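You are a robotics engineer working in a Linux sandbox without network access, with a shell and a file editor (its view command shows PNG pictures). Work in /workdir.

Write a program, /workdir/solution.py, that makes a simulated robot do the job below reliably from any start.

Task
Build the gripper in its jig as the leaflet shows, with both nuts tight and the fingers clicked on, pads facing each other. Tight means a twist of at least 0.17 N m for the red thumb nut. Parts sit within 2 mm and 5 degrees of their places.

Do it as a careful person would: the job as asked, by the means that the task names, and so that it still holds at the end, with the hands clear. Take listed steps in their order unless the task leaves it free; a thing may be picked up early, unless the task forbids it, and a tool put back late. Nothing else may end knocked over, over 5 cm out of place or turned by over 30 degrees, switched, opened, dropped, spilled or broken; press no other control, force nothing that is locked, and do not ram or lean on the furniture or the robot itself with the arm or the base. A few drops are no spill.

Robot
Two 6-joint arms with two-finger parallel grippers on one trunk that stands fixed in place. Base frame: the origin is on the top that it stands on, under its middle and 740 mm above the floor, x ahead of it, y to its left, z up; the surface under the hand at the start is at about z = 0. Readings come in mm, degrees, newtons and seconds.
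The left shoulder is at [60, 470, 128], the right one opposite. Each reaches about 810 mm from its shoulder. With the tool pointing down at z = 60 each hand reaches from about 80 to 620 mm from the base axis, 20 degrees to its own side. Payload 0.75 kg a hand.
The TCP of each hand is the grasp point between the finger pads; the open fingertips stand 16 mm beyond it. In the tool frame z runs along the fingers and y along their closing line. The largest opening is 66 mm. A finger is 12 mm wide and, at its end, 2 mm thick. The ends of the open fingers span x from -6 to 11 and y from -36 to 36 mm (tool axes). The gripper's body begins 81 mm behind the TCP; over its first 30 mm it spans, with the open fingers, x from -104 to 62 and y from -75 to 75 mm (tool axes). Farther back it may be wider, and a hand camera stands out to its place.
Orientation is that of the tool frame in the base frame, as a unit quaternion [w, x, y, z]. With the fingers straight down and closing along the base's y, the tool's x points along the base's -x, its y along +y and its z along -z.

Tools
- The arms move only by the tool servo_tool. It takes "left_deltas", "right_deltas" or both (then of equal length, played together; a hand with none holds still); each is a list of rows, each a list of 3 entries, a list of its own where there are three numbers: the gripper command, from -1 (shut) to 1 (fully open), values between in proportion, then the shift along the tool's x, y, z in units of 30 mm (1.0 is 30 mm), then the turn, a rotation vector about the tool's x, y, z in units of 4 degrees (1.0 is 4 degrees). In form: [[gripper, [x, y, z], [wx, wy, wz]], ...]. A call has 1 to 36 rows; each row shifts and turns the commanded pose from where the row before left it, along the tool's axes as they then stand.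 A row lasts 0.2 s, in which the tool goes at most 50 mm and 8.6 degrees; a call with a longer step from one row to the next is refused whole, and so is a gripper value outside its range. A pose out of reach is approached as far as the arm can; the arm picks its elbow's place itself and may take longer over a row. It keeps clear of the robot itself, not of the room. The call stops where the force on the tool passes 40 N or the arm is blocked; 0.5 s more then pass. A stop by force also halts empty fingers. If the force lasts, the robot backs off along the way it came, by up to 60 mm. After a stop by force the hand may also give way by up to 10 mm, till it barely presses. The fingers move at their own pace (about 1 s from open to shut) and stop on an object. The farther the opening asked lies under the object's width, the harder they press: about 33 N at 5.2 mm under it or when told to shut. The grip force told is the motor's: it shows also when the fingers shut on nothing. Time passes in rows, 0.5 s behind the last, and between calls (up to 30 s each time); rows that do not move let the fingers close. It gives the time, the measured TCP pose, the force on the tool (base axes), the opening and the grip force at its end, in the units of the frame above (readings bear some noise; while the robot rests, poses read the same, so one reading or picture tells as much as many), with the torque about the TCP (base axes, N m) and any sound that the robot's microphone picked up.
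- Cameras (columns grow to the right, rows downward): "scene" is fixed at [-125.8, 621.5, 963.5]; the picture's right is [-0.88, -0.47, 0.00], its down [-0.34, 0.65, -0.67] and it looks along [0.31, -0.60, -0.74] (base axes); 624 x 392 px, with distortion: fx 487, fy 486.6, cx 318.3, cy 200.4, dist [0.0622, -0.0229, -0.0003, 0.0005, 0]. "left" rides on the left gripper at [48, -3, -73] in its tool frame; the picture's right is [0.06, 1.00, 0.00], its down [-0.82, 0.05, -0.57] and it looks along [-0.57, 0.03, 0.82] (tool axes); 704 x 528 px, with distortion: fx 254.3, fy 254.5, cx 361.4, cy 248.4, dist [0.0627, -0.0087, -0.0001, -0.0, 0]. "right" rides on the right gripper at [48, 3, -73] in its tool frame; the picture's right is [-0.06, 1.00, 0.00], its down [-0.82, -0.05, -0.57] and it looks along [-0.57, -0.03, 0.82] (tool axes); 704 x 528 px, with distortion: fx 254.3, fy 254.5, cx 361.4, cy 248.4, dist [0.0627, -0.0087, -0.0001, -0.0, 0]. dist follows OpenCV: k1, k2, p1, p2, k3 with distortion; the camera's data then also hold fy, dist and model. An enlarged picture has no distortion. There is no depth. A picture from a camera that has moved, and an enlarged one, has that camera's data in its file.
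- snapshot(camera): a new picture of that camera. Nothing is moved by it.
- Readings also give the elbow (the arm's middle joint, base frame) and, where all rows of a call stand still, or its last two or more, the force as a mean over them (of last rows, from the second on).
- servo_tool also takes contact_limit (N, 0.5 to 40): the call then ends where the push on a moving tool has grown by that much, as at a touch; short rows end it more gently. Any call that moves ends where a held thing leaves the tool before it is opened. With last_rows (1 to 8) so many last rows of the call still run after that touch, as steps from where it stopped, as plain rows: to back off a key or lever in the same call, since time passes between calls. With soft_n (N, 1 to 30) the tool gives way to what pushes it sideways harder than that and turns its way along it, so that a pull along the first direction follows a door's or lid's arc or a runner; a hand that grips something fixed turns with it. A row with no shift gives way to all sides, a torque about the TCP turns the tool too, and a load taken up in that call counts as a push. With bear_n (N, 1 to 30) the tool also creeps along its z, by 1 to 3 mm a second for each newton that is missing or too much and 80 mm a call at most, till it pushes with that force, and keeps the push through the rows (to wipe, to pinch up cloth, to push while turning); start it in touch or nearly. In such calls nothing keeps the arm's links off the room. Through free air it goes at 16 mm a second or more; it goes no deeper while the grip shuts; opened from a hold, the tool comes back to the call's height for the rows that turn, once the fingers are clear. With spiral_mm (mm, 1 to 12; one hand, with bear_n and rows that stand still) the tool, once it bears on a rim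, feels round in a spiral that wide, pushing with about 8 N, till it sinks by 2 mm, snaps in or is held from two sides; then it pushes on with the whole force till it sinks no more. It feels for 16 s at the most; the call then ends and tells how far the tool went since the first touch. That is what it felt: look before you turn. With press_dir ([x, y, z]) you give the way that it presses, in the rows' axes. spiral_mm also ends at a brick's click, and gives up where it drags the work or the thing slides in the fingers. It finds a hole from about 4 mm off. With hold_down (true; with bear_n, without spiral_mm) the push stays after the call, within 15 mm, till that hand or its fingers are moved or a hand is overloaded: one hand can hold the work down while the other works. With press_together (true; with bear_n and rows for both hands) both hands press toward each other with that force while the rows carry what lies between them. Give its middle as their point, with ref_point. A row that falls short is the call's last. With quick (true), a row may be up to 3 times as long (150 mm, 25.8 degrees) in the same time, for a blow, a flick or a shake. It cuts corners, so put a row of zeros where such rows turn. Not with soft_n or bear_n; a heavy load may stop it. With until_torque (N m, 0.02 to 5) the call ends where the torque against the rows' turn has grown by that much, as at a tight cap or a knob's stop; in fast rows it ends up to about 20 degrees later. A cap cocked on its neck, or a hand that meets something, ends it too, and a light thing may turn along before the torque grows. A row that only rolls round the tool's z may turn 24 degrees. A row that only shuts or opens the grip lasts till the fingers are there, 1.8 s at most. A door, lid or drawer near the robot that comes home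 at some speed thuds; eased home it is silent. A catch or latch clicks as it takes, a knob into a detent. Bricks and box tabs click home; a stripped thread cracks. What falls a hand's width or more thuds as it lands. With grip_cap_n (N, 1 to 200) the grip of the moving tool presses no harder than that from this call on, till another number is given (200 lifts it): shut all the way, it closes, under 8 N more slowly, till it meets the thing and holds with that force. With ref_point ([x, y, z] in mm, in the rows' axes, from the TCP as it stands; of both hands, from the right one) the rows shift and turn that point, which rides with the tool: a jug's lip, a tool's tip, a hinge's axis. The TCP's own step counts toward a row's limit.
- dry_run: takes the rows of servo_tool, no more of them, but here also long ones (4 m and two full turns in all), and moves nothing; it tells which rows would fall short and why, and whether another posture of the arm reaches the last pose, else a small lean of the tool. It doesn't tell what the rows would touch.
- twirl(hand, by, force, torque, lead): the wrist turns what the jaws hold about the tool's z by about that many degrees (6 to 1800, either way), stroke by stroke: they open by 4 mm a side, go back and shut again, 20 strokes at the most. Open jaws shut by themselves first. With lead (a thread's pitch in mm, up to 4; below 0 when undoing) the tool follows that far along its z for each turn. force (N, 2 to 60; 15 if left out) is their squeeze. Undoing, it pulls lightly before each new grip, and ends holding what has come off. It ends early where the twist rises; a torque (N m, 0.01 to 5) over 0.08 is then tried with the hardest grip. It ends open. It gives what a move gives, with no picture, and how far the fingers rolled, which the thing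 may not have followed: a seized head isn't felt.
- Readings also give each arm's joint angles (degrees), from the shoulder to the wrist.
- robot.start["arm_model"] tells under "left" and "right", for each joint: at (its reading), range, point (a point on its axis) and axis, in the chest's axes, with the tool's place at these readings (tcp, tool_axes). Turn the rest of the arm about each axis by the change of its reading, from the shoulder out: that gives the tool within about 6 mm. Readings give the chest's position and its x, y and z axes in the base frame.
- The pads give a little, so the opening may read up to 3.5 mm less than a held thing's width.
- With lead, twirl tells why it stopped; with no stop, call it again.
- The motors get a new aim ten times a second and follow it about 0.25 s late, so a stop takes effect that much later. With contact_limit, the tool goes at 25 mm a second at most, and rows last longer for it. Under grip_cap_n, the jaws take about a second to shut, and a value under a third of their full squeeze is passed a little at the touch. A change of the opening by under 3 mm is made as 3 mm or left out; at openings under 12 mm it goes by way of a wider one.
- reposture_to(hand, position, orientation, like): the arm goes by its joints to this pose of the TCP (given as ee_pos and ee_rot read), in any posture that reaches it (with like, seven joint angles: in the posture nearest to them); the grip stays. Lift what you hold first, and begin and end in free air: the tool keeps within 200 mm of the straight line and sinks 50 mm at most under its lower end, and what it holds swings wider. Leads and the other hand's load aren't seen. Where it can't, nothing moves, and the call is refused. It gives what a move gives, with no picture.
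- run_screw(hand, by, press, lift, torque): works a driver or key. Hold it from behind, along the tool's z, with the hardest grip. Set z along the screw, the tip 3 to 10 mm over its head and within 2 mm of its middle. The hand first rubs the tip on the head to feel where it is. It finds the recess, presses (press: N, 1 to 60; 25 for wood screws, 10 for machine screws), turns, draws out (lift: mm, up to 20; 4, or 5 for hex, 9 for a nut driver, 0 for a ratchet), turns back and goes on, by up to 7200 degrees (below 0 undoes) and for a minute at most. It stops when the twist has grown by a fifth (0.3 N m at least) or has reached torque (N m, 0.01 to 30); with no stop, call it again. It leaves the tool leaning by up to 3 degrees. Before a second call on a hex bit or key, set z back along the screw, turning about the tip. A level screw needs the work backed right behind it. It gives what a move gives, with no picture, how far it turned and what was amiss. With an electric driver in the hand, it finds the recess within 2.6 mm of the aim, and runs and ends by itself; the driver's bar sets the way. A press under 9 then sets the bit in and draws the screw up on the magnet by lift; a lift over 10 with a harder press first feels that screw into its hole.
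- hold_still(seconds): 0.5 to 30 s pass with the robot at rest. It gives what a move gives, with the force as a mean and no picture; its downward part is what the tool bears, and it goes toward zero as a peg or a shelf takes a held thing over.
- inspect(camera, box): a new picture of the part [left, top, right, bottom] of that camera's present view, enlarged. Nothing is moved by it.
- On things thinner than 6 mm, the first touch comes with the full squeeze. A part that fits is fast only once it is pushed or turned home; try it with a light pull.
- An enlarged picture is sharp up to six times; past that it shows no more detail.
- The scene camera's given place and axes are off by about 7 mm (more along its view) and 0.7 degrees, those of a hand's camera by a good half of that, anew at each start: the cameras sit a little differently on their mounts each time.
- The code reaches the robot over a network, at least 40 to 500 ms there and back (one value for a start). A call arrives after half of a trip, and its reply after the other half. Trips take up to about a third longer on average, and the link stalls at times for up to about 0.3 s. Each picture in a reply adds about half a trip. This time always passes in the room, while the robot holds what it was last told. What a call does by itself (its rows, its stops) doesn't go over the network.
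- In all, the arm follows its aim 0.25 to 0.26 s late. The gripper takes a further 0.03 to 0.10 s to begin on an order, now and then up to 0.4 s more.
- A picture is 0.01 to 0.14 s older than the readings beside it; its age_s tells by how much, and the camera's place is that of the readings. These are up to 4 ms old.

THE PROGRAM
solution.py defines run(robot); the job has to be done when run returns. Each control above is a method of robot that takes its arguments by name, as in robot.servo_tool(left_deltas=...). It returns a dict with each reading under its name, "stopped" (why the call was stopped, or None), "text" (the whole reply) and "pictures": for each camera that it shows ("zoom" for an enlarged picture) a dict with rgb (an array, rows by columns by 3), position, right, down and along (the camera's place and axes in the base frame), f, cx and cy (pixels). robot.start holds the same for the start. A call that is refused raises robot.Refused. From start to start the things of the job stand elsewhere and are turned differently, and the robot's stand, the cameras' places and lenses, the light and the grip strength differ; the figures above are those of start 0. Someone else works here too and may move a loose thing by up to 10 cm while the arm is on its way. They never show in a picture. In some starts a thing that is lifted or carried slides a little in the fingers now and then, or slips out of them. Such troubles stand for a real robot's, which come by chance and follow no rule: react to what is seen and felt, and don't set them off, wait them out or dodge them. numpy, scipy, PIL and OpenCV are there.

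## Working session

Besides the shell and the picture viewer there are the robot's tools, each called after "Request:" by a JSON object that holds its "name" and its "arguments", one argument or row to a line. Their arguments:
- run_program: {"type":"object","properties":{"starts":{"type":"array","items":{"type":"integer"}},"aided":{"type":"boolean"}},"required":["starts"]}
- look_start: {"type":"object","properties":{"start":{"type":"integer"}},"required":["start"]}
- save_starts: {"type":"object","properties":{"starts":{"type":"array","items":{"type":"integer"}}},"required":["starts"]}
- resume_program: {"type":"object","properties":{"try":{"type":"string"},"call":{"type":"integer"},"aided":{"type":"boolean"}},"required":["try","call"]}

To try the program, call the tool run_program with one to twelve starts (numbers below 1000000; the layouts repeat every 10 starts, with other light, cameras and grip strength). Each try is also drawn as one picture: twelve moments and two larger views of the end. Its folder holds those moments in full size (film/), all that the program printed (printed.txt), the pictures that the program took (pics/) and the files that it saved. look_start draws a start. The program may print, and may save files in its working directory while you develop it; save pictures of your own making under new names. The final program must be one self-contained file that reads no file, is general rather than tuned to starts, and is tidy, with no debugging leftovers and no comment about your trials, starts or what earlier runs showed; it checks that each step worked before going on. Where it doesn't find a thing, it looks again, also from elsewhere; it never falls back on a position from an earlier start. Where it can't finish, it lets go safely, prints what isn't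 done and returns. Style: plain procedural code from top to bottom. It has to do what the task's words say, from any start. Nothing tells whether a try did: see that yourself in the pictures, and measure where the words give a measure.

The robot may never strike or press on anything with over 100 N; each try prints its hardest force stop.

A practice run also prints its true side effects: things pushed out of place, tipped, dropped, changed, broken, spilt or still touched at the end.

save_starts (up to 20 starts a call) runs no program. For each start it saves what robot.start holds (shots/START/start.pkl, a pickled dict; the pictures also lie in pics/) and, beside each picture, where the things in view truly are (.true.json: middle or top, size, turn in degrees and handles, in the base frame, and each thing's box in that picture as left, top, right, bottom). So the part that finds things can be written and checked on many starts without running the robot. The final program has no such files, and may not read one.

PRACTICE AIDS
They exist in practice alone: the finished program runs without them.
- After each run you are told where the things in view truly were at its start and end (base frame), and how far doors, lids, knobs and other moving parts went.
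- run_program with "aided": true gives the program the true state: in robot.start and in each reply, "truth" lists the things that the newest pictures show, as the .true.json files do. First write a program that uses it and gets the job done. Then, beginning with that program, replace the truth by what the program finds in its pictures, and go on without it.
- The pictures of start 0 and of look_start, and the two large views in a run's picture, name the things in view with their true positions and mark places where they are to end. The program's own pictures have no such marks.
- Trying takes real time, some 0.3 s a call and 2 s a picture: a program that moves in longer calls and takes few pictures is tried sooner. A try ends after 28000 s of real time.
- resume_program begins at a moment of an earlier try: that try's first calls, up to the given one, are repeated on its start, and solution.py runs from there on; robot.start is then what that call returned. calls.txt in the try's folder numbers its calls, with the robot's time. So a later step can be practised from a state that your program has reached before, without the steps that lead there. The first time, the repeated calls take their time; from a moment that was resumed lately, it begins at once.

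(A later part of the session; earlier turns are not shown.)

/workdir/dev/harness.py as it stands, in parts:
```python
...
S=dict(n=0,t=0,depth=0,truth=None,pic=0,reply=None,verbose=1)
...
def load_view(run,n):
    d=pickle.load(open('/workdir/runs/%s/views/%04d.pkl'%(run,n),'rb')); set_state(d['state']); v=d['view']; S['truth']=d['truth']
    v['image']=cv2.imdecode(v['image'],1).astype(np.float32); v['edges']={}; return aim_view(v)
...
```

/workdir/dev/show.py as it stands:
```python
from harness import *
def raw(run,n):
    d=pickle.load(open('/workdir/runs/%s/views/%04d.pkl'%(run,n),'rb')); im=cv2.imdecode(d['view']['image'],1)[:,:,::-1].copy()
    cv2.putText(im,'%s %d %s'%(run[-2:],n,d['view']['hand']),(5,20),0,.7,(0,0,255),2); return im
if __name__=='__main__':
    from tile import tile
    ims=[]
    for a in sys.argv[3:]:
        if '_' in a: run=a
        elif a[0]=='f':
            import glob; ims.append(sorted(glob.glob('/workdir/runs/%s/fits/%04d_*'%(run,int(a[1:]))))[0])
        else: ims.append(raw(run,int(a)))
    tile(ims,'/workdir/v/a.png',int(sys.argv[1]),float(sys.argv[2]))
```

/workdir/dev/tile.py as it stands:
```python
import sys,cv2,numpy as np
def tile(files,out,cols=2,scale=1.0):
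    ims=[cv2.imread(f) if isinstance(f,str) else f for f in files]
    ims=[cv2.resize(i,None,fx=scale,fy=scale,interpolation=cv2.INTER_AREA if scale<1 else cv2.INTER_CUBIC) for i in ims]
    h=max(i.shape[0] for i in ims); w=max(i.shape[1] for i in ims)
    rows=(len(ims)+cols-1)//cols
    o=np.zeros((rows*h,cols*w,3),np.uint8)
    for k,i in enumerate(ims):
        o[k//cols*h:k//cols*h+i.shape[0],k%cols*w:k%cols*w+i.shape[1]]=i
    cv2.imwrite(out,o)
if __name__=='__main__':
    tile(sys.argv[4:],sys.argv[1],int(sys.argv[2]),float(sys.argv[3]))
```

```bash
cd /workdir/dev/src; cat k_*.py; cat ../harness.py; cat ../ov.sh ../seg.sh ../freeze.sh ../rehearse.py
```

```text
# ---------------------------------------------------------------- the job

PLACES = dict(plate=(0, 0, 10), motor=(0, 0, 19), body=(0, 0, 22.5), pinion=(0, 0, 56.7), rack=(0, 15, 56.7),
              cover=(0, 0, 67), nut=(53, 0, 74.5), finger=(20, 0, 77.2))
STEPS = [('plate', 0), ('motor', 0), ('body', 0), ('pinion', 0), ('rack', 0), ('rack', 1), ('cover', 0), ('nut', 0), ('nut', 1),
         ('finger', 0), ('finger', 1)]


def loose_parts():
    return [part for part in parts if not (part['fitted'] or part.get('started'))]


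def is_known(part):
    return any(part is other for other in parts)


def find_missing():
    """Looks for any part that has gone missing, first where it was last seen."""
    for kind, (count, *_) in KINDS.items():
        if sum(part['kind'] == kind for part in parts) < count:
            arm = go_over(world['last seen'], 170)
            seek(kind, [look(arm)] if arm else [], rests_of(kind))


def spots_for(arm):
    """Poses on the bench for the part as it is held, the easiest first; the last resort is just as it hangs."""
    part, grip = arm['held'], present_grip(arm)
    rests = rests_of(part['kind'])
    stops = stops_for(part, rests + [resting(part['kind'], frame(R=part['T'][:3, :3]))])
    cost = strain(arm, stops @ grip['tool'], HOVER) + norm(place_of(stops) - middle(part), axis=1) / 100
    cost += 3 * (stops[:, 2, 2] < .99) + np.resize([0] * len(rests) + [6], len(stops))
    for i in np.argsort(cost)[:np.isfinite(cost).sum()]:
        if crowding(arm, part, stops[i], grip, HOVER, 0) < np.inf and self_crowding(arm, part, stops[i], grip, HOVER) == 0:
            yield stops[i]


def free_hand(arm):
    read(robot.hold_still(seconds=1))
    part = arm['held']
    if part and not still_gripping(arm):
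        forget(part)
    relax(arm)
    if part and part.get('started'):
        return let_go(arm)
    if clearance(arm, arm['q']) < 20:
        lift(arm, HOVER, 12)
    if arm['held']:
        for spot in itertools.islice(spots_for(arm), 12):
            if try_travel(arm, raised(spot @ inv(arm['hold']), HOVER - 15)):
                return set_down(arm, spot)
        raise Trouble(f'no room to set the {part["kind"]} down')


def recover(arm):
    """Frees the hand and takes it clear after a step that went wrong."""
    for _ in range(4):
        try:
            return free_hand(arm) if arm['busy'] else None
        except Trouble as trouble:
            print('While freeing the hand:', trouble)
    if arm['held']:
        raise Trouble('the hand could not be freed')


def attempt(step, *arguments):
    """Takes one step; where it goes wrong, makes ready for another try."""
    try:
        step(*arguments)
    except Trouble as trouble:
        print('Trying again:', trouble)
        for arm in arms.values():
            recover(arm)
        find_missing()


def carry_out(part, leg):
    """Picks a part up and puts it where the plan says. A grip that fails is shunned from then on."""
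    arm, grip, part['T'], target, is_place = leg
    grip[arm['hand']] = grip.get(arm['hand'], 0) + 1
    pick(arm, part, grip)
    if not is_place:
        set_down(arm, target)
    else:
        part['place'] = target
        if part['kind'] == 'nut':
            start_nut(arm)
        elif part['kind'] == 'finger':
            insert(arm)
            click_on(arm)
        else:
            insert(arm)
            let_go(arm)
            check_seat(arm, part)
    grip[arm['hand']] -= 1


def bring(part, place=None):
    """Takes a part one leg on toward its place. Where there is no way, a loose neighbour is moved aside."""
    if leg := plan(part, place):
        return carry_out(part, leg)
    ends = np.array([middle(part), place_of(world['jig'])])
    for other in sorted(loose_parts(), key=lambda other: norm(middle(other) - ends, axis=1).min()):
        if other is not part and not other.get('moved') and (leg := plan(other)):
            carry_out(other, leg)
            other['moved'] = True
            return
    raise Trouble(f'no way to move the {part["kind"]}')


def hemmed_in(part):
    """Whether the assembly, as it grows, would leave the hand no room to take this part."""
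    present = parts[:]
    parts[1:] = [part, dict(kind='assembly', T=world['jig'])]
    leg = plan(part)
    parts[:] = present
    return not leg


def make_room():
    """Moves aside the parts that lie too near the jig to be taken later."""
    for _ in range(5):
        near = [part for part in loose_parts() if part['kind'] != 'plate'
                and distances(carry(part['T'], SKINS[part['kind']]), [(SHAPES['assembly'], world['jig'])]).min() < 99]
        part = next(filter(hemmed_in, near), None)
        if not part:
            return
        attempt(bring, part)


def advance(part):
    """Takes a part one stage on toward being fitted."""
    if not part.get('started'):
        return bring(part, part['place'])
    arm = arms[part['started']]
    if part['kind'] == 'nut':
        run_nut_down(arm, part)
    elif not part.get('clicked'):
        click_on(arm := grip_in_place(part))
    check_seat(arm, part)


def fit_part(kind, end):
    place, part = world['jig'] @ spin('z', 180 * end) @ shift(*PLACES[kind]), None
    for _ in range(16):
        if not is_known(part):
            part = min((part for part in loose_parts() if part['kind'] == kind),
                       key=lambda part: norm(middle(part) - place_of(place)))
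            part.update(place=place, end=end)
        attempt(advance, part)
        if part['fitted']:
            return
    raise Trouble(f'the {kind} could not be fitted')


def withdraw():
    """Sets down whatever is still held and takes both hands clear."""
    for arm in sorted(arms.values(), key=lambda arm: not arm['busy']):
        for step in (recover, park):
            try:
                step(arm)
            except Trouble as trouble:
                print('While withdrawing:', trouble)


def run(given_robot):
    global robot
    robot = given_robot
    for hand in SIDES:
        arms[hand] = new_arm(hand)
    to_do = [('find the parts', survey), ('make room by the jig', make_room)]
    to_do += [(f'fit the {"second " * end}{kind}', functools.partial(fit_part, kind, end)) for kind, end in STEPS]
    to_do += [('centre the fingers', centre_fingers)]
    try:
        while to_do:
            to_do[0][1]()
            to_do.pop(0)
        print('The gripper is built.')
    except Trouble as trouble:
        print(f'Stopped, because {trouble}. Not done:', ', '.join(name for name, _ in to_do))
    withdraw()
"""dev only: logs what core does"""
import sys,os,time,pickle,traceback,functools
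os.environ['OPENBLAS_NUM_THREADS']='1'
sys.path.insert(0,os.path.dirname(os.path.abspath(__file__)))
import numpy as np, cv2
cv2.setNumThreads(1)
import core
from core import *
from dv import draw, KIND
np.set_printoptions(precision=2,suppress=True,linewidth=200)
S=dict(n=0,t=0,depth=0,truth=None,pic=0,reply=None,verbose=1)
OUT=[None]
def log(*a):
    print('%d %.0fs'%(S['n'],S['t']),' '*S['depth']+' '.join(str(x) for x in a),file=OUT[0],flush=True)
class Proxy:
    def __init__(s,r): s.r=r; s.start=r.start; s.Refused=r.Refused
    def __getattr__(s,name):
        f=getattr(s.r,name)
        def g(*a,**k):
            S['n']+=1
            r=f(*a,**k); S['t']=r.get('time_s',S['t'])
            if r.get('truth') and 'pictures' in r and r['pictures']: S['truth']=r['truth']
            if name not in('dry_run','inspect','snapshot'):
                S['reply']=r
                extra=[l for l in r['text'].split('\n') if l.strip() and not l.startswith(('left_','right_','chest','time_s','left joints allow','right joints allow'))]
                if extra or r['stopped']: log('   !',name,r['stopped'] and r['stopped'][:110],[e[:150] for e in extra if e!=r['stopped']])
            elif name=='dry_run' and 'every row is in reach' not in r['text']: log('   dry:',r['text'][:200].replace('\n',' '))
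            return r
        return g
def P(T): return np.round(untwist(T),1).tolist()
def rel(T): return np.round(untwist(inv(world['jig'])@T),2).tolist()
def truth_of(part):
    c=middle(part); L=[t for t in S['truth'] or [] if KIND.get(t['name'])==part['kind']]
    if not L: return ''
    t=min(L,key=lambda t:norm(c-t['centre'])); return 'est-truth %s yaw %s tilt %s'%((c-t['centre']).round(1),t['yaw'],t['tilt'])
def wrap(name,before=None,after=None):
    f=getattr(core,name)
    @functools.wraps(f)
    def g(*a,**k):
        if before: log(name,before(*a,**k))
        S['depth']+=1; t=time.process_time()
        try: r=f(*a,**k)
        except Trouble as e:
            if before or after: log(name,'TROUBLE',e)
            raise
        finally: S['depth']-=1
        if after:
            x=after(r,*a,**k)
            if x is not None: log(name,'->',x,('cpu %.0f'%(time.process_time()-t) if time.process_time()-t>3 else ''))
        return r
    setattr(core,name,g)
def overlay(view,m,T,others,q,tag=''):
    os.makedirs('fits',exist_ok=True); kind=([n for n,x in SHAPES.items() if x is m]+['x'])[0]
    im=draw(view,[(m,T)],others); cv2.putText(im,'%d %s %.2f'%(view['n'],kind,q),(5,20),0,.7,(0,0,255),2)
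    cv2.imwrite('fits/%04d_%s%s.jpg'%(view['n'],kind,tag),im)
def save_fit(r,view,m,T,others,doubt,**k):
    if m is not SHAPES['jig']: overlay(view,m,r[0],others,r[1])
    S['lastfit']=(r[1],gap_between(k.get('prior',T) if k.get('prior') is not None else T,r[0]))
def save_view(view,arm,*a):
    os.makedirs('views',exist_ok=True); view['n']=S['n']
    v={a:b for a,b in view.items() if a not in('edges','colours','above','fixed')}; v['image']=cv2.imencode('.png',view['image'].round().astype(np.uint8))[1]
    pickle.dump(dict(view=v,truth=S['truth'],state=state(False)),open('views/%04d.pkl'%S['n'],'wb'))
def load_view(run,n):
    d=pickle.load(open('/workdir/runs/%s/views/%04d.pkl'%(run,n),'rb')); set_state(d['state']); v=d['view']; S['truth']=d['truth']
    v['image']=cv2.imdecode(v['image'],1).astype(np.float32); v['edges']={}; return aim_view(v)
def state(full=True):
    slim=lambda p:{k:v for k,v in p.items() if k!='view'}
    A={h:dict(a,held=None if not a['held'] else [i for i,p in enumerate(parts) if p is a['held']][0]) for h,a in arms.items()}
    return dict(arms=A,world={k:v for k,v in world.items() if full or np.size(v)<100},parts=[slim(p) for p in parts],n=S['n'])
def set_state(d):
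    parts[:]=d['parts']; world.update(d['world']); arms.update(d['arms']); S['n']=d['n']
    for a in arms.values(): a.setdefault('fix',SAME); a['held']=None if a['held'] is None else parts[a['held']]
def lf(): return 'q %.2f d %s'%(S['lastfit'][0],S['lastfit'][1].round(1).tolist())
def force(arm): return np.round(S['reply'][arm['hand']+'_wrist_force']).tolist()
def checkpoint(tag):
    pickle.dump(state(),open('ck_%s.pkl'%tag,'wb')); log('CHECKPOINT',tag,S['n'])
def restore(path): set_state(pickle.load(open(path,'rb')))
def install(robot):
    OUT[0]=open('out.txt','w'); core.robot=Proxy(robot); core.print=lambda *a:log('PRINT',*a)
    wrap('fit_well',None,save_fit); wrap('look',None,save_view)
    if S['verbose']>1: wrap('calibrate',None,lambda r,V:'jig %s n %s rms %s'%(P(world['jig']),[sum('jig' in v and v['hand']==h for v in V) for h in arms],np.array([gap_between(world['jig'],v['T']@v['jig']) for v in V if 'jig' in v]).std(0)))
    wrap('calibrate_on_jig',None,lambda r,V:[a['flaws'][[0,1,2,3,4,5,12,13,14]].round(1).tolist() for a in arms.values()])
    wrap('confirm',lambda a,p:(p['kind'],middle(p).round().tolist(),round(float(p['score']),2)),lambda r,a,p:str(r and round(r['score'],2)))
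    wrap('seek',None,lambda r,*a:'%s %s %.2f %s'%(r['kind'],middle(r).round().tolist(),r['score'],truth_of(r)))
    wrap('plan',None,lambda r,p,pl=None:'none' if not r else '%s %s grip %s w %.1f c %.1f lean %.0f/%.0f last %s to %s'%(p['kind'],r[0]['hand'],P(r[1]['tool']@shift(PAD,0,TIP)),r[1]['width'],r[1]['cost'],*[np.degrees(np.arccos(-(T@r[1]['tool'])[2,2].clip(-1,1))) for T in r[2:4]],r[4],P(r[3])))
    wrap('measure',None,lambda r,a,p,*x,**k:lf()+' '+truth_of(dict(p,T=r[0]))+(' rel %s'%rel(r[0]) if p['fitted'] else ''))
    wrap('see_hold',None,lambda r,a:'%.2f '%r+lf()+' gap %.1f '%a['gap']+truth_of(a['held']))
    def s0(a,T,pt,above=0,within=.4): S['n0']=S['n']; return None
    f=core.settle
    def settle2(a,T,pt,above=0,within=.4):
        n=S['n']; f(a,T,pt,above,within); log('settle',S['n']-n,gap_between(T@frame(pt),tool_at(a)@frame(pt)).round(2).tolist())
    core.settle=settle2
    f2=core.drive
    def drive2(a,goals,pressing=False,*x,**k):
        r=f2(a,goals,pressing,*x,**k)
        if pressing: log('press: short by',gap_between(tool_at(a,goals[-1]),tool_at(a))[:3].round(1).tolist(),'F',force(a),'rel',rel(a['held']['T']) if a['held'] else '')
        return r
    core.drive=drive2
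    wrap('stir',None,lambda r,a,p,rad:'%s F %s rel %s'%(rad,force(a),rel(a['held']['T'])))
    for n in ('pick','insert','set_down','recover','click_on','grip_in_place'): wrap(n,lambda *a:'')
    wrap('free_roll',None,lambda r,*a:r[1]); wrap('tighten',None,lambda r,a,l:'%.2f q6 %.0f'%(r,a['q'][5]-l))
    wrap('roll',None,lambda r,a,ang,step=22,**k:None if not k and abs(step-22)<1 and a['grip']>-1 else 'q6 %.0f T %.2f gap %.1f tip %s'%(a['q'][5],r[a['hand']+'_torque'][2],a['gap'],rel(tool_at(a)@shift(0,0,16.5))[:3]))
    wrap('fit_group',None,lambda r,v,m,d:S.update(gq=r[1]) if len(m)>2 or m[0]['kind']=='jig' else None)
    wrap('anchor',None,lambda r,a:'q %.2f fix %s'%(S['gq'],untwist(inv(world['jig']@shift(0,0,60))@a['fix']@world['jig']@shift(0,0,60)).round(1).tolist()))
    wrap('misfit',None,lambda r,p:'%s off %s %s'%(p['kind'],untwist(inv(seat_of(p))@p['T']).round(1).tolist(),truth_of(p)))
    wrap('note_slide',None,lambda r,e,st:'end %d by %.1f q %.2f now %.1f %s'%(e,st,S['lastfit'][0],slide_of(e),truth_of(sliders(e)[0])))
    wrap('hemmed_in',None,lambda r,p:'%s %s'%(p['kind'],r)); wrap('survey',None,lambda r:checkpoint('survey')); wrap('fit_part',None,lambda r,k,e:checkpoint('%s%d'%(k,e)))
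def guarded(f):
    try: f()
    except BaseException: log(traceback.format_exc())
    log('END cpu %.0f'%time.process_time())
def rewind(run,n,ck):
    """state at picture n of a run, big arrays from a checkpoint"""
    restore(ck); set_state(pickle.load(open('/workdir/runs/%s/views/%04d.pkl'%(run,n),'rb'))['state'])

def full(robot):
    install(robot); guarded(lambda:core.run(core.robot))
#!/bin/bash
for d in /workdir/runs/$1*; do echo "== $(basename $d) $(grep CHECKPOINT $d/out.txt | awk '{printf "%s:%s ", $4,$5}')"; grep "PRINT\|Error" $d/out.txt | sed 's/PRINT//; s/Trying again://; s/Not done.*//; s/ [0-9]*s  */ /' | cut -c1-${2:-80} | awk '{k=$0; sub(/^[0-9]+ +/,"",k); if (!(k in n)) o[i++]=k; n[k]=n[k]" "$1} END{for(j=0;j<i;j++) print "   " o[j] " @" n[o[j]]}'; done
#!/bin/bash
# seg.sh RUN from to [width]
awk -v a=$2 -v b=$3 '$1+0>=a && $1+0<=b' /workdir/runs/$1/out.txt | grep -v "see_hold -> 0\|roll ->" | sed 's/the commanded pose is now the measured one//; s/, /,/g' | cut -c1-${4:-160}
#!/bin/bash
cd /workdir/dev; python build.py; mkdir -p frozen; cp core.py harness.py dv.py frozen/
printf "import sys\nsys.path.insert(0,'/workdir/dev/frozen')\nfrom harness import full as run\n" > /workdir/solution.py
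"""offline: plans the whole job on the surveyed layouts"""
from harness import *
core.robot_allows=lambda arm,path:room_for(arm,path,66,FIXED[:1])[0].min()>-99
def lean(T): return np.degrees(np.arccos(-T[2,2].clip(-1,1)))
LOG=[]
def fake(part,leg):
    arm,grip,part['T'],target,last=leg
    r=[min(x.min() for x in room_for(arm,joints_for(arm,raised(T@grip['tool'],np.arange(0,60,6.))),opening(grip['width']),obstacles(part))[:1]) for T in (part['T'],target)]
    LOG.append('%s%s %s w%.0f x%.0f c%.0f lean%.0f/%.0f room%.0f/%.0f'%(part['kind'],'' if last else '>',arm['hand'][0],grip['width'],(grip['tool']@shift(PAD,0,TIP))[0,3],grip['cost'],lean(part['T']@grip['tool']),lean(target@grip['tool']),*r))
    part['T']=target; part['fitted']=bool(last)
core.carry_out=fake
def att(step,*a): step(*a)
core.attempt=att
def rehearse(steps=STEPS):
    LOG.clear()
    try:
        core.make_room(); LOG.append('|')
        for k,e in steps: core.fit_part(k,e)
    except Trouble as e: LOG.append('FAIL %s'%e)
    return '; '.join(LOG)
if __name__=='__main__':
    for run in sys.argv[1:]:
        t=time.time(); restore('/workdir/runs/%s/ck_survey.pkl'%run); print(run,P(world['jig'])[:2],rehearse(),'%.0fs'%(time.time()-t),flush=True)
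```

```bash
cd /workdir/dev; ./ov.sh 034; python show.py 2 0.8 034_start25 359 390 && cp ../v/a.png ../v/b.png; python show.py 2 0.8 034_start23 110; cp ../v/a.png ../v/c.png;  python show.py 2 0.8 034_start26 104
```

```text
== 034_start20 survey:75 plate0:115 motor0:153 body0:197 pinion0:238 rack0:283 rack1:320 cover0:359 nut0:471 nut1:584 finger0:686 finger1:764 
   The gripper is built. @ 787
== 034_start21 survey:87 plate0:170 motor0:214 body0:288 pinion0:362 rack0:399 rack1:449 cover0:496 nut0:614 nut1:755 
   the arm was stopped: stopped in row 6 (right hand): the held thing left the  @ 302
   the cover needs another grip @ 452
   the nut is not where it was @ 617
   the finger does not sit right @ 862 866 870 874 878 882 886 890 894 898 902 906 910
   Stopped, because the finger could not be fitted.  @ 912
== 034_start22 survey:75 plate0:108 motor0:140 body0:235 pinion0:275 rack0:309 
   the arm was stopped: stopped in row 6 (right hand): the held thing left the  @ 329
   no way to move the rack @ 466 468 470 472 474 476 478 480 482 484
   Stopped, because the rack could not be fitted.  @ 486
== 034_start23 survey:72 
   the arm was stopped: stopped in row 4 (right hand): the held thing left the  @ 104
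   Stopped, because a plate is nowhere to be seen.  @ 162
== 034_start24 survey:84 plate0:117 motor0:160 body0:209 pinion0:250 rack0:295 rack1:377 cover0:454 nut0:571 nut1:725 finger0:822 finger1:894 
   the rack does not sit right @ 333
   the cover needs another grip @ 389
   Stopped, because the fingers could not be centred.  @ 1018
== 034_start25 survey:69 plate0:132 motor0:174 body0:227 pinion0:264 rack0:299 rack1:339 
   the arm was stopped: stopped in row 5 (right hand): the held thing left the t @ 87
   the arm was stopped: stopped in row 6 (left hand): the held thing left the t @ 362
   the finger needs another grip @ 419 480
   no way to move the cover @ 506 508 510 512 514 516 518 520 522
   Stopped, because the cover could not be fitted.  @ 524
== 034_start26 survey:69 
   the arm was stopped: stopped in row 6 (right hand): the held thing left the t @ 97
   Stopped, because a plate is nowhere to be seen.  @ 176
== 034_start27 survey:75 plate0:113 motor0:161 body0:202 pinion0:241 rack0:311 rack1:353 cover0:401 nut0:525 nut1:645 finger0:717 finger1:786 
   The gripper is built. @ 812
== 034_start28 survey:76 plate0:111 motor0:147 body0:217 pinion0:251 rack0:283 rack1:322 cover0:364 nut0:484 nut1:600 finger0:691 finger1:758 
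   no clear way for the hand @ 165
   The gripper is built. @ 810
== 034_start29 survey:76 plate0:138 motor0:168 body0:211 pinion0:248 rack0:285 rack1:326 
   the cover has shifted @ 336
   the cover is not where it was @ 343
   no way to move the cover @ 453 455 457 459 461 463 465 467 469 471
   Stopped, because the cover could not be fitted.  @ 473
```

View /workdir/v/b.png

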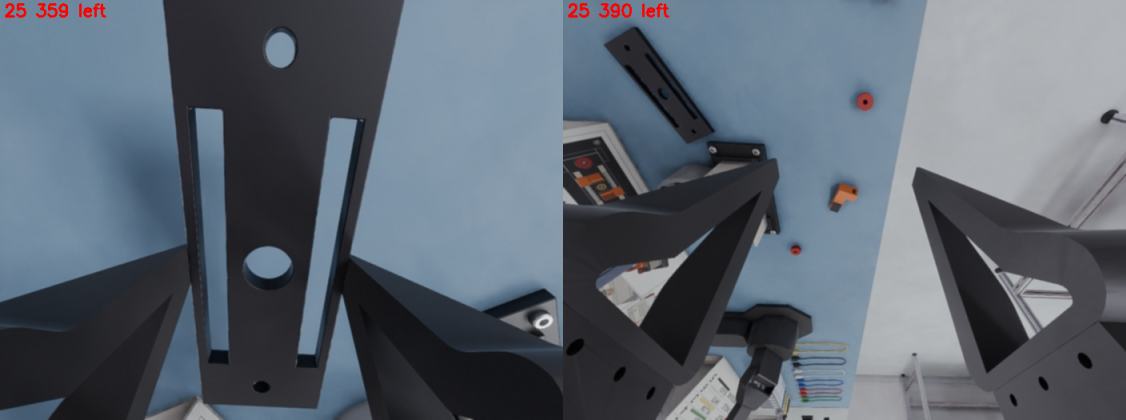

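View /workdir/v/c.png

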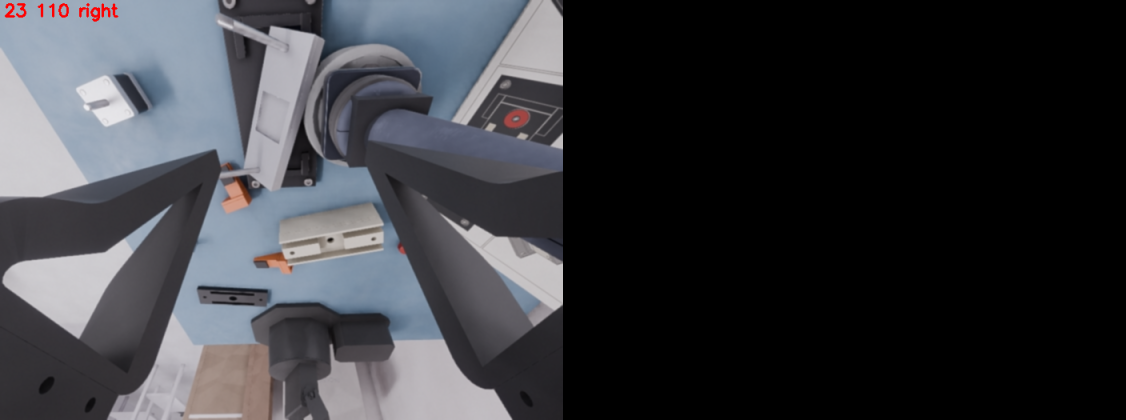

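View /workdir/v/a.png

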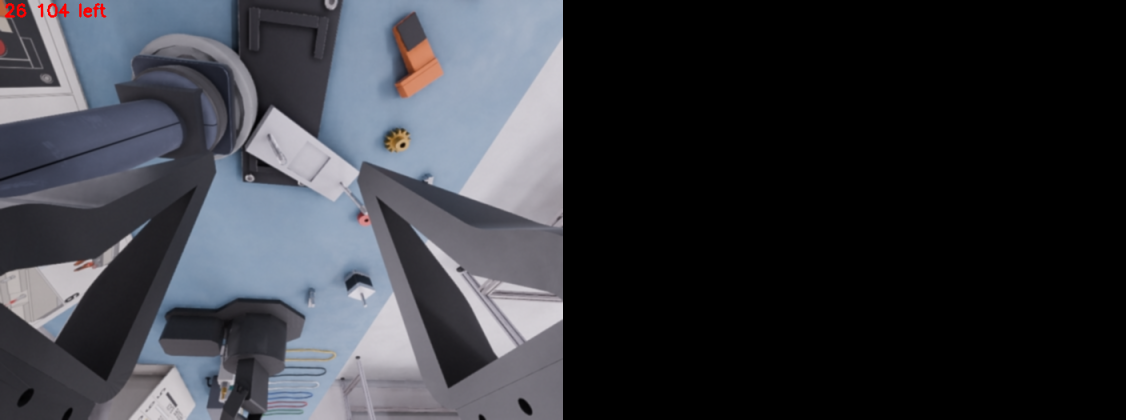

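```bash
cd /workdir; dev/seg.sh 034_start25 339 400 170; ls runs/034_start25/views | tr '\n' ' '; echo; dev/seg.sh 034_start29 326 375 170
```

```text
339 580s  measure -> q 0.93 d [-0.2,0.0,-0.4,0.2,-0.1,0.0] est-truth [2.8 0.5 0. ] yaw 90.0 tilt 0 
339 580s  misfit -> rack off [0.0,-0.4,0.3,0.5,0.0,0.0] est-truth [2.8 0.5 0. ] yaw 90.0 tilt 0 
339 580s  note_slide -> end 1 by 0.0 q 0.93 now 2.6 est-truth [ 3.3  0.5 -0.3] yaw 90.0 tilt 0 
339 580s CHECKPOINT rack1 339
342 593s  plan -> cover left grip [0.0,0.0,3.2,0.0,180.0,0.0] w 48.0 c 2.0 lean 0/0 last True to [78.2,0.5,67.0,0.0,0.0,-89.7] cpu 5
342 593s  pick 
345 597s   measure -> q 0.79 d [0.5,-0.4,0.5,-0.7,0.5,-0.2] est-truth [ 2.3 -0.4  0.1] yaw -123.0 tilt 0 
350 605s   measure -> q 0.88 d [-0.2,-0.2,-0.1,0.3,0.1,0.0] est-truth [ 2.1 -0.7 -0. ] yaw -123.0 tilt 0 
355 612s   settle 5 [0.15,-0.31,-0.02,0.62,-0.13,-0.06]
359 618s  insert 
362 623s      ! servo_tool stopped in row 6 (left hand): the held thing left the tool;  ['heard: thud']
362 623s   insert TROUBLE the arm was stopped: stopped in row 6 (left hand): the held thing left the tool; 
362 623s  PRINT Trying again: the arm was stopped: stopped in row 6 (left hand): the held thing left the tool; 
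362 623s  recover 
364 626s  recover 
372 646s   confirm ('cover',[49.0,-392.0,4.0],0.45)
373 646s   confirm -> None 
376 656s   confirm ('cover',[107.0,-373.0,24.0],0.4)
377 656s   confirm -> None cpu 3
380 672s   confirm ('cover',[58.0,-355.0,24.0],0.36)
381 672s   confirm -> None 
390 699s  seek -> cover [1.0,155.0,3.0] 0.83 est-truth [ 2.1 -0.6 -0.8] yaw 114.0 tilt 180 cpu 50
390 699s  plan -> none cpu 5
390 699s  plan -> nut right grip [3.5,0.0,3.0,180.0,0.0,0.0] w 22.0 c 1.7 lean 0/0 last False to [216.0,-148.0,0.0,-0.0,-0.0,-120.0] cpu 4
390 699s  pick 
395 718s   measure -> q 0.93 d [0.3,0.9,-0.7,-0.1,0.1,-0.5] est-truth [ 4.5  0.7 -0.7] yaw -176.0 tilt 0 
400 725s   measure -> q 0.96 d [-0.2,-0.0,-0.2,-0.2,0.1,-0.1] est-truth [ 4.3  0.7 -0.9] yaw -176.0 tilt 0 
0003.pkl 0006.pkl 0009.pkl 0012.pkl 0017.pkl 0020.pkl 0023.pkl 0026.pkl 0029.pkl 0034.pkl 0039.pkl 0042.pkl 0045.pkl 0050.pkl 0053.pkl 0056.pkl 0059.pkl 0064.pkl 0069.pkl 0076.pkl 0081.pkl 0093.pkl 0097.pkl 0102.pkl 0108.pkl 0114.pkl 0115.pkl 0124.pkl 0131.pkl 0132.pkl 0136.pkl 0141.pkl 0149.pkl 0152.pkl 0153.pkl 0157.pkl 0165.pkl 0168.pkl 0173.pkl 0174.pkl 0178.pkl 0183.pkl 0194.pkl 0199.pkl 0200.pkl 0209.pkl 0220.pkl 0226.pkl 0227.pkl 0231.pkl 0236.pkl 0247.pkl 0250.pkl 0251.pkl 0256.pkl 0263.pkl 0264.pkl 0270.pkl 0275.pkl 0280.pkl 0285.pkl 0286.pkl 0289.pkl 0292.pkl 0298.pkl 0299.pkl 0303.pkl 0308.pkl 0316.pkl 0321.pkl 0322.pkl 0331.pkl 0338.pkl 0339.pkl 0345.pkl 0350.pkl 0359.pkl 0368.pkl 0373.pkl 0374.pkl 0377.pkl 0378.pkl 0381.pkl 0382.pkl 0387.pkl 0390.pkl 0395.pkl 0400.pkl 0405.pkl 0408.pkl 0419.pkl 0424.pkl 0429.pkl 0440.pkl 0443.pkl 0453.pkl 0458.pkl 0467.pkl 0470.pkl 0480.pkl 0485.pkl 0490.pkl 0497.pkl 0500.pkl 
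326 510s  measure -> q 0.93 d [-0.0,0.7,-0.1,-0.8,0.0,-0.0] est-truth [-0.1  0.6 -0.4] yaw 90.0 tilt 0 
326 510s  misfit -> rack off [-0.6,-0.0,-0.1,0.2,-0.6,0.0] est-truth [-0.1  0.6 -0.4] yaw 90.0 tilt 0 
326 510s  note_slide -> end 1 by -0.6 q 0.93 now -2.7 est-truth [-0.   0.5 -0.3] yaw 90.0 tilt 0 
326 510s CHECKPOINT rack1 326
326 510s  plan -> cover right grip [0.0,0.0,1.4,180.0,0.0,0.0] w 48.0 c 1.3 lean 0/0 last True to [174.9,-49.8,67.0,0.0,0.0,-89.4] 
326 510s  pick 
331 526s   measure -> q 0.81 d [-0.2,0.7,0.2,-0.5,0.5,0.1] est-truth [ 0.6 -0.7 -0.2] yaw 30.0 tilt 0 
336 534s   measure -> q 0.29 d [-1.5,-0.2,-0.2,-0.0,0.0,0.5] est-truth [65.2 -4.9 -0.3] yaw 36.0 tilt 0 
336 534s   pick TROUBLE the cover has shifted
336 534s  PRINT Trying again: the cover has shifted
336 534s  recover 
336 534s  recover 
339 540s  plan -> cover right grip [0.0,0.0,1.4,0.0,180.0,0.0] w 48.0 c 1.3 lean 1/0 last True to [174.9,-49.8,67.0,0.0,0.0,90.6] 
339 540s  pick 
343 546s   measure -> q 0.28 d [-7.7,2.1,-0.6,-0.2,0.0,6.0] est-truth [58.9 -2.6 -0.8] yaw 36.0 tilt 0 
343 546s   pick TROUBLE the cover is not where it was
343 546s  PRINT Trying again: the cover is not where it was
343 546s  recover 
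343 546s  recover 
348 554s  seek -> cover [4.0,-170.0,4.0] 0.84 est-truth [ 0.7 -1.4 -0.1] yaw 36.0 tilt 0 
348 554s  plan -> none cpu 6
348 554s  plan -> finger right grip [2.0,0.0,33.4,120.4,0.0,133.8] w 18.0 c 0.9 lean 7/7 last False to [304.0,-379.1,12.5,-83.8,75.7,66.2] 
348 554s  pick 
352 571s   measure -> q 0.97 d [0.4,2.0,-0.9,0.0,0.0,1.3] est-truth [ 0.3  1.9 -0.8] yaw -173.0 tilt 103 
357 577s   measure -> q 0.91 d [-0.3,-0.3,-0.2,0.0,-0.0,-0.1] est-truth [-0.   1.7 -1.1] yaw -173.0 tilt 103 
359 580s   settle 2 [0.0,0.26,-0.16,-0.65,0.34,0.04]
363 584s  set_down 
368 592s   settle 1 [1.85,2.37,4.94,0.45,-0.33,-0.11]
369 594s   press: short by [0.2,0.4,1.6] F [-5.0,-2.0,5.0] rel [-329.57,-125.22,11.43,-4.28,103.52,4.8]
372 598s  plan -> none cpu 6
372 598s  plan -> nut right grip [3.5,0.0,3.0,180.0,0.0,0.0] w 22.0 c 1.7 lean 0/0 last False to [192.0,-256.0,0.0,0.0,0.0,0.0] cpu 4
372 598s  pick 
```

```bash
cd /workdir/dev; cat > /tmp/z.py <<'E'
from harness import *
v=load_view('034_start25',390); im=v['image'].astype(np.uint8)
a=cv2.resize(im[20:190,40:210],None,fx=4,fy=4,interpolation=cv2.INTER_CUBIC)
print([ (t['name'],t['size'],t['centre']) for t in S['truth'] if 'cover' in t['name']])
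v=load_view('034_start25',6); 
for n in (3,6,9,12):
    v=load_view('034_start25',n)
    t=[t for t in S['truth'] if 'cover' in t['name']]
    print(n,t)
cv2.imwrite('../v/a.png',(255*(a[...,::-1]/255.)**.55).astype(np.uint8))
E
cp /tmp/z.py z.py; python z.py; ls ../runs/034_start25; ls ../runs/034_start25/film
```

```text
[('slotted cover', [130.0, 48.0, 8.0], [-1.0, 156.0, 4.0])]
3 [{'name': 'slotted cover', 'centre': [11.0, 205.0, 4.0], 'size': [130.0, 48.0, 8.0], 'yaw': -123.0, 'tilt': 0, 'foot_top_z': [0.0, 8.0]}]
6 [{'name': 'slotted cover', 'centre': [11.0, 205.0, 4.0], 'size': [130.0, 48.0, 8.0], 'yaw': -123.0, 'tilt': 0, 'foot_top_z': [0.0, 8.0]}]
9 [{'name': 'slotted cover', 'centre': [11.0, 205.0, 4.0], 'size': [130.0, 48.0, 8.0], 'yaw': -123.0, 'tilt': 0, 'foot_top_z': [0.0, 8.0]}]
12 [{'name': 'slotted cover', 'centre': [11.0, 205.0, 4.0], 'size': [130.0, 48.0, 8.0], 'yaw': -123.0, 'tilt': 0, 'foot_top_z': [0.0, 8.0]}]
calls.txt
ck_body0.pkl
ck_motor0.pkl
ck_pinion0.pkl
ck_plate0.pkl
ck_rack0.pkl
ck_rack1.pkl
ck_survey.pkl
film
film.png
fits
out.txt
pics
printed.txt
solution.py
views
00_0s.png
01_24s.png
02_66s.png
03_134s.png
04_188s.png
05_243s.png
06_305s.png
07_381s.png
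08_473s.png
09_660s.png
10_816s.png
11_990s.png
```

View /workdir/v/a.png

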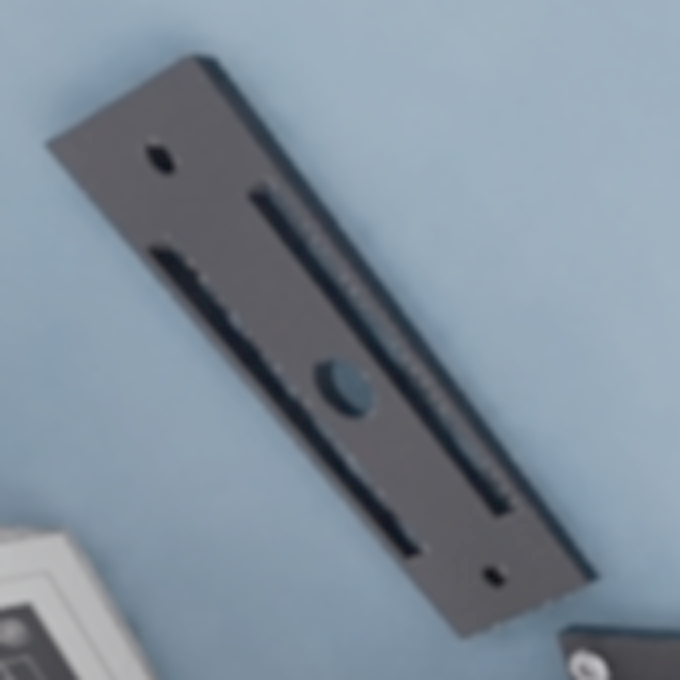

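```bash
cd /workdir/runs; for d in 02[5-9]* 03*; do [ -f $d/out.txt ] || continue; awk -v d=$d '/plan ->/{pl=$5" "$6} /^[0-9]+ [0-9]+s +(pick|insert|set_down|click_on|grip_in_place) *$/{st=$3} /see_hold ->|anchor ->|settle|press:/{last=$3; lt=$2} /held thing left/&&/!/{print d, $1, $2, pl, "stage:"st, "last:"last, lt, $8,$9; w=1} /seek ->/{if(w){print "      ",$0; w=0}}' $d/out.txt | cut -c1-150; done
```

```text
027_start0 510 810s nut left stage:pick last:anchor 803s 4 (left
       576 904s seek -> nut [203.0, 53.0, 11.0] 0.76 est-truth [ 16.9  33.5 -83.1] yaw 80.0 tilt 3 cpu 17
033_start11 158 313s plate left stage:pick last:settle 307s 5 (left
       164 322s  seek -> plate [53.0, 171.0, 36.0] 0.87 est-truth [-0.   2.5 -0.3] yaw 150.0 tilt 0 
033_start11 176 348s plate left stage:pick last:settle 342s 6 (left
       182 356s  seek -> plate [54.0, 175.0, 36.0] 0.87 est-truth [ 0.7  2.1 -0.3] yaw 149.0 tilt 0 
034_start21 302 566s pinion right stage:pick last:settle 561s 6 (right
       312 583s  seek -> pinion [81.0, 51.0, 9.0] 0.82 est-truth [ 0.1  1.2 -0.8] yaw 146.0 tilt 0 cpu 3
034_start22 329 603s rack right stage:pick last:settle 598s 6 (right
       335 611s  seek -> rack [130.0, -291.0, 5.0] 0.76 est-truth [ 1.4  1.6 -0.2] yaw -21.0 tilt 90 cpu 6
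034_start23 104 241s plate right stage:insert last:see_hold 230s 4 (right
034_start25 87 182s plate right stage:pick last:settle 177s 5 (right
       93 188s  seek -> plate [9.0, -162.0, 36.0] 0.80 est-truth [4.4 0.4 0.1] yaw 27.0 tilt 0 cpu 4
034_start25 362 623s cover left stage:insert last:see_hold 618s 6 (left
       390 699s  seek -> cover [1.0, 155.0, 3.0] 0.83 est-truth [ 2.1 -0.6 -0.8] yaw 114.0 tilt 180 cpu 50
034_start26 97 200s plate right stage:insert last:see_hold 189s 6 (right
```

```bash
cd /workdir; cat dev/t22.py; dev/seg.sh 034_start21 835 870 170; dev/seg.sh 034_start24 318 340 170;  dev/seg.sh 034_start24 880 945 150 | grep -v "settle\|dry"
```

```text
from harness import *
from tile import tile
ims=[]
for run,n,end in (('034_start21',840,0),('034_start21',861,0),('034_start24',332,0),('034_start24',360,0),('034_start24',873,0),('034_start24',941,1)):
    v=load_view(run,n); arm=arms[v['hand']]; members=[p for p in parts if p['fitted']]
    T,q=fit_group(v,members,(1.2,1.2,1,.3,.3,.5)); arm['fix']=world['jig']@inv(T); follow_hand(arm); aim_view(v)
    group=sliders(end); base=group[0]['T']; m=joined([(SHAPES[p['kind']],inv(base)@p['T']) for p in group]); oth=around(v,*group)
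    s0=slide_of(end); out=[]
    for s in np.arange(-10,10.1,1.):
        T,qq,_=fit(v,m,base@shift(s,0,0),oth,(.7,.3,.3,.1,.1,.1),(3,2),axes=base); out.append((qq,s0+(inv(base)@T)[0,3],T))
    print(run[-2:],n,'q %.2f'%q,'prior %.1f'%s0,'n',len(outline(v,m,base,oth)),' '.join('%.1f:%.2f'%(b,a) for a,b,_ in out))
    im=draw(v,[(m,max(out,key=lambda o:o[0])[2])],oth); ims.append(im)
tile(ims,'/workdir/v/a.png',3,.68)
840 1574s    note_slide -> end 0 by 2.3 q 0.68 now 3.2 est-truth [-0.   3.5 -0.3] yaw -90.0 tilt 0 
840 1574s    note_slide -> end 1 by -0.1 q 0.83 now 0.9 est-truth [-0.7  1.2 -0.3] yaw 89.0 tilt 0 
840 1574s   anchor -> q 0.73 fix [0.4,0.4,0.3,-0.3,0.1,0.2] 
848 1590s   settle 7 [-0.38,0.32,5.02,-0.5,0.02,-0.02]
850 1592s   press: short by [0.2,-0.3,4.5] F [0.0,-4.0,8.0] rel [22.91,0.04,88.15,0.17,1.21,-0.06]
851 1598s    press: short by [0.3,-0.2,2.3] F [-0.0,1.0,10.0] rel [22.79,-0.33,86.47,0.08,1.46,-0.22]
851 1598s   stir -> 2 F [-0.0,1.0,10.0] rel [22.79,-0.33,86.47,0.08,1.46,-0.22] 
853 1605s    press: short by [-0.2,-0.2,-3.5] F [-1.0,-3.0,3.0] rel [22.08,0.16,79.17,0.71,2.84,-0.25]
853 1605s   stir -> 3 F [-1.0,-3.0,3.0] rel [22.08,0.16,79.17,0.71,2.84,-0.25] 
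855 1607s  click_on 
856 1608s      ! servo_tool None ['heard: snap']
856 1608s   press: short by [0.1,2.8,6.9] F [2.0,6.0,18.0] rel [21.96,-0.44,77.75,0.33,3.14,-0.66]
861 1614s   note_slide -> end 0 by 0.5 q 0.79 now 3.7 est-truth [-0.   3.  -0.3] yaw -91.0 tilt 0 
861 1614s   note_slide -> end 1 by 2.7 q 0.79 now 3.6 est-truth [-0.7  0.5 -0.3] yaw 90.0 tilt 0 
861 1614s  anchor -> q 0.71 fix [-0.3,0.1,0.5,-0.4,0.0,0.2] cpu 3
862 1614s  measure -> q 0.71 d [-0.5,-0.6,0.7,-2.5,0.3,0.2] est-truth [0.2 3.5 0.4] yaw -91.0 tilt 0 
862 1614s  misfit -> finger off [-2.5,-0.0,1.3,0.6,5.6,-0.5] est-truth [0.2 3.5 0.4] yaw -91.0 tilt 0 
862 1614s  PRINT Trying again: the finger does not sit right
862 1614s  recover 
862 1614s  recover 
865 1621s   note_slide -> end 0 by -0.0 q 0.78 now 3.7 est-truth [-0.   3.  -0.3] yaw -91.0 tilt 0 
865 1621s   note_slide -> end 1 by -0.1 q 0.82 now 3.5 est-truth [-0.7  0.6 -0.3] yaw 90.0 tilt 0 
865 1621s  anchor -> q 0.73 fix [-0.1,0.1,0.4,-0.4,-0.0,0.2] 
866 1621s  measure -> q 0.72 d [0.2,-0.0,0.5,-1.1,0.1,0.1] est-truth [0.4 4.  0.9] yaw -91.0 tilt 0 
866 1621s  misfit -> finger off [-2.5,-0.2,1.8,0.6,6.7,-0.4] est-truth [0.4 4.  0.9] yaw -91.0 tilt 0 
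866 1621s  PRINT Trying again: the finger does not sit right
866 1621s  recover 
866 1621s  recover 
869 1628s   note_slide -> end 0 by 0.0 q 0.84 now 3.7 est-truth [-0.   3.  -0.3] yaw -91.0 tilt 0 
869 1628s   note_slide -> end 1 by -0.0 q 0.81 now 3.5 est-truth [-0.7  0.6 -0.3] yaw 90.0 tilt 0 
869 1628s  anchor -> q 0.73 fix [-0.3,0.3,0.3,-0.4,0.0,0.2] 
870 1628s  measure -> q 0.74 d [-0.0,-0.1,0.2,-0.0,-0.3,-0.1] est-truth [0.2 3.9 1.1] yaw -91.0 tilt 0 
870 1628s  misfit -> finger off [-2.6,-0.2,2.0,0.3,6.7,-0.5] est-truth [0.2 3.9 1.1] yaw -91.0 tilt 0 
870 1628s  PRINT Trying again: the finger does not sit right
870 1628s  recover 
870 1628s  recover 
323 618s   settle 7 [-0.94,0.78,0.13,0.22,-0.46,-0.06]
325 620s   press: short by [0.6,-0.0,4.9] F [-2.0,13.0,-1.0] rel [0.43,-14.75,66.99,-1.66,1.7,179.98]
326 627s    press: short by [0.0,3.6,-4.3] F [-2.0,12.0,-2.0] rel [3.59,-14.91,59.15,3.33,-1.79,-179.85]
326 627s   stir -> 2 F [-2.0,12.0,-2.0] rel [3.59,-14.91,59.15,3.33,-1.79,-179.85] 
332 634s   note_slide -> end 0 by 1.9 q 0.64 now 3.0 est-truth [-1.1  3.8 -0.3] yaw -90.0 tilt 0 
332 634s  anchor -> q 0.69 fix [-0.1,-0.4,0.4,0.3,-0.1,0.1] 
333 634s  measure -> q 0.86 d [0.1,0.4,-0.8,-2.0,0.5,-0.1] est-truth [-1.7 -2.6  1.4] yaw 90.0 tilt 0 
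333 634s  misfit -> rack off [-8.1,0.4,1.7,0.9,0.5,-0.0] est-truth [-1.7 -2.6  1.4] yaw 90.0 tilt 0 
333 634s  PRINT Trying again: the rack does not sit right
333 634s  recover 
335 642s  recover 
335 642s  plan -> rack right grip [20.0,1.5,15.0,180.0,0.0,0.0] w 7.0 c 1.9 lean 1/0 last True to [188.0,-51.9,56.7,-0.0,-0.0,-90.1] cpu 4
335 642s  pick 
340 655s   measure -> q 0.92 d [-0.2,0.3,-1.0,-0.2,0.9,-0.2] est-truth [-1.6 -2.3  0.4] yaw 90.0 tilt 0 
882 1644s   press: short by [0.2,-0.3,3.0] F [-0.0,-3.0,10.0] rel [-23.17,-0.55,86.8,-1.39,-0.11,-179.86]
883 1645s   press: short by [-0.2,-0.3,4.2] F [2.0,6.0,2.0] rel [-23.1,0.05,84.01,0.77,-0.14,-179.79]
884 1652s    press: short by [0.3,-0.2,-1.4] F [1.0,-4.0,6.0] rel [-24.19,-0.27,78.69,0.62,0.06,179.9]
884 1652s   stir -> 2 F [1.0,-4.0,6.0] rel [-24.19,-0.27,78.69,0.62,0.06,179.9] 
886 1654s  click_on 
887 1655s   press: short by [0.5,4.2,7.4] F [2.0,2.0,13.0] rel [-24.21,0.63,78.31,1.04,0.47,179.47]
888 1656s      ! servo_tool None ['heard: snap']
888 1656s   press: short by [1.4,4.6,9.4] F [2.0,5.0,16.0] rel [-25.17,1.37,77.13,1.3,0.22,179.48]
893 1663s   note_slide -> end 0 by -0.1 q 0.71 now -0.2 est-truth [-1.1 -0.5 -0.3] yaw -91.0 tilt 0 
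893 1663s  anchor -> q 0.75 fix [0.2,-0.3,1.0,0.1,0.2,0.0] 
894 1663s  measure -> q 0.97 d [1.3,0.8,1.5,0.5,0.4,0.5] est-truth [-1.7 -0.9  0.8] yaw 90.0 tilt 0 
894 1663s  misfit -> finger off [1.3,-0.0,1.6,-0.2,-0.4,-0.1] est-truth [-1.7 -0.9  0.8] yaw 90.0 tilt 0 
894 1663s  note_slide -> end 1 by 1.3 q 0.97 now 4.6 est-truth [-1.8 -1.1 -0.3] yaw 90.0 tilt 0 
894 1663s CHECKPOINT finger1 894
894 1663s grip_in_place 
894 1663s  plan -> finger right grip [-2.0,0.0,33.0,180.0,0.0,0.0] w 18.0 c 0.5 lean 0/0 last True to [173.0,-76.4,77.2,-0.0,-0.0,-90.1] 
897 1671s  measure -> q 0.97 d [-0.5,-0.3,0.8,-0.1,0.2,-0.1] est-truth [-2.2 -1.3 -0.1] yaw 90.0 tilt 0 rel [-24.85,0.47,77.97,0.16,-0.24,179.93] 
902 1678s  measure -> q 0.95 d [0.3,0.0,-0.2,-0.0,0.0,0.1] est-truth [-1.9 -1.3 -0.3] yaw 90.0 tilt 0 rel [-24.83,0.2,77.77,0.22,-0.27,179.99] 
913 1698s note_slide -> end 1 by -4.6 q 0.95 now 0.0 est-truth [-1.8  3.5 -0.3] yaw 90.0 tilt 0 
915 1699s  note_slide -> end 0 by -3.4 q 0.69 now -3.6 est-truth [-1.1 -0.9 -0.3] yaw -91.0 tilt 0 
915 1699s  note_slide -> end 1 by 0.2 q 0.81 now 0.2 est-truth [-1.8 -1.7 -0.3] yaw 90.0 tilt 0 
915 1699s anchor -> q 0.71 fix [0.0,0.2,0.0,0.1,0.1,0.1] cpu 3
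916 1699s measure -> q 0.97 d [-0.1,-0.0,0.8,-0.2,0.2,0.1] est-truth [-1.8 -1.7 -0. ] yaw 90.0 tilt 0 rel [-20.25,0.14,78.01,-0.24,0.36,-179.89] 
916 1699s misfit -> finger off [0.0,-0.1,0.8,-0.2,-0.2,0.1] est-truth [-1.8 -1.7 -0. ] yaw 90.0 tilt 0 
916 1699s note_slide -> end 1 by 0.0 q 0.97 now 0.3 est-truth [-1.8 -1.8 -0.3] yaw 90.0 tilt 0 
916 1699s grip_in_place 
916 1699s  plan -> finger right grip [-2.0,0.0,33.0,0.0,180.0,0.0] w 18.0 c 0.5 lean 0/0 last True to [173.1,-35.5,77.2,0.0,0.0,89.9] 
919 1708s  measure -> q 0.89 d [-0.2,-0.0,0.1,0.2,0.2,-0.2] est-truth [-1.2 -1.  -0.6] yaw -90.0 tilt 0 rel [16.3,0.17,77.33,0.25,-0.23,-0.16] 
924 1716s  measure -> q 0.87 d [0.0,-0.3,0.6,-0.4,-0.1,-0.0] est-truth [-1.3 -1.1 -0. ] yaw -90.0 tilt 0 rel [16.0,0.16,77.94,0.17,0.17,-0.17] 
939 1742s note_slide -> end 0 by 3.6 q 0.87 now 0.0 est-truth [-1.1  2.8 -0.3] yaw -91.0 tilt 0 
941 1744s  note_slide -> end 0 by -0.1 q 0.72 now -0.1 est-truth [-1.1 -2.3 -0.3] yaw -90.0 tilt 0 
941 1744s  note_slide -> end 1 by 2.2 q 0.58 now 2.4 est-truth [-1.8  0.1 -0.3] yaw 90.0 tilt 0 
941 1744s anchor -> q 0.70 fix [-0.8,-0.2,0.7,0.0,-0.2,0.1] cpu 4
942 1744s measure -> q 0.90 d [0.0,-0.1,0.7,0.4,0.3,-0.1] est-truth [-1.  -2.6 -0.1] yaw -90.0 tilt 0 rel [19.84,-0.04,77.88,0.34,-0.41,-0.06] 
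942 1744s misfit -> finger off [-0.1,-0.0,0.7,0.3,-0.4,-0.1] est-truth [-1.  -2.6 -0.1] yaw -90.0 tilt 0 
942 1744s note_slide -> end 0 by -0.1 q 0.90 now -0.2 est-truth [-1.1 -2.4 -0.3] yaw -90.0 tilt 0 
942 1744s grip_in_place 
942 1744s  plan -> finger right grip [-2.0,0.0,33.0,180.0,0.0,0.0] w 18.0 c 0.5 lean 0/0 last True to [173.0,-74.3,77.2,-0.0,-0.0,-90.1] 
945 1753s  measure -> q 0.96 d [-0.1,-2.2,0.6,-0.1,0.1,-0.2] est-truth [-1.8 -2.1 -0.2] yaw 90.0 tilt 0 rel [-24.62,0.11,77.85,0.17,-0.19,179.84] 
```

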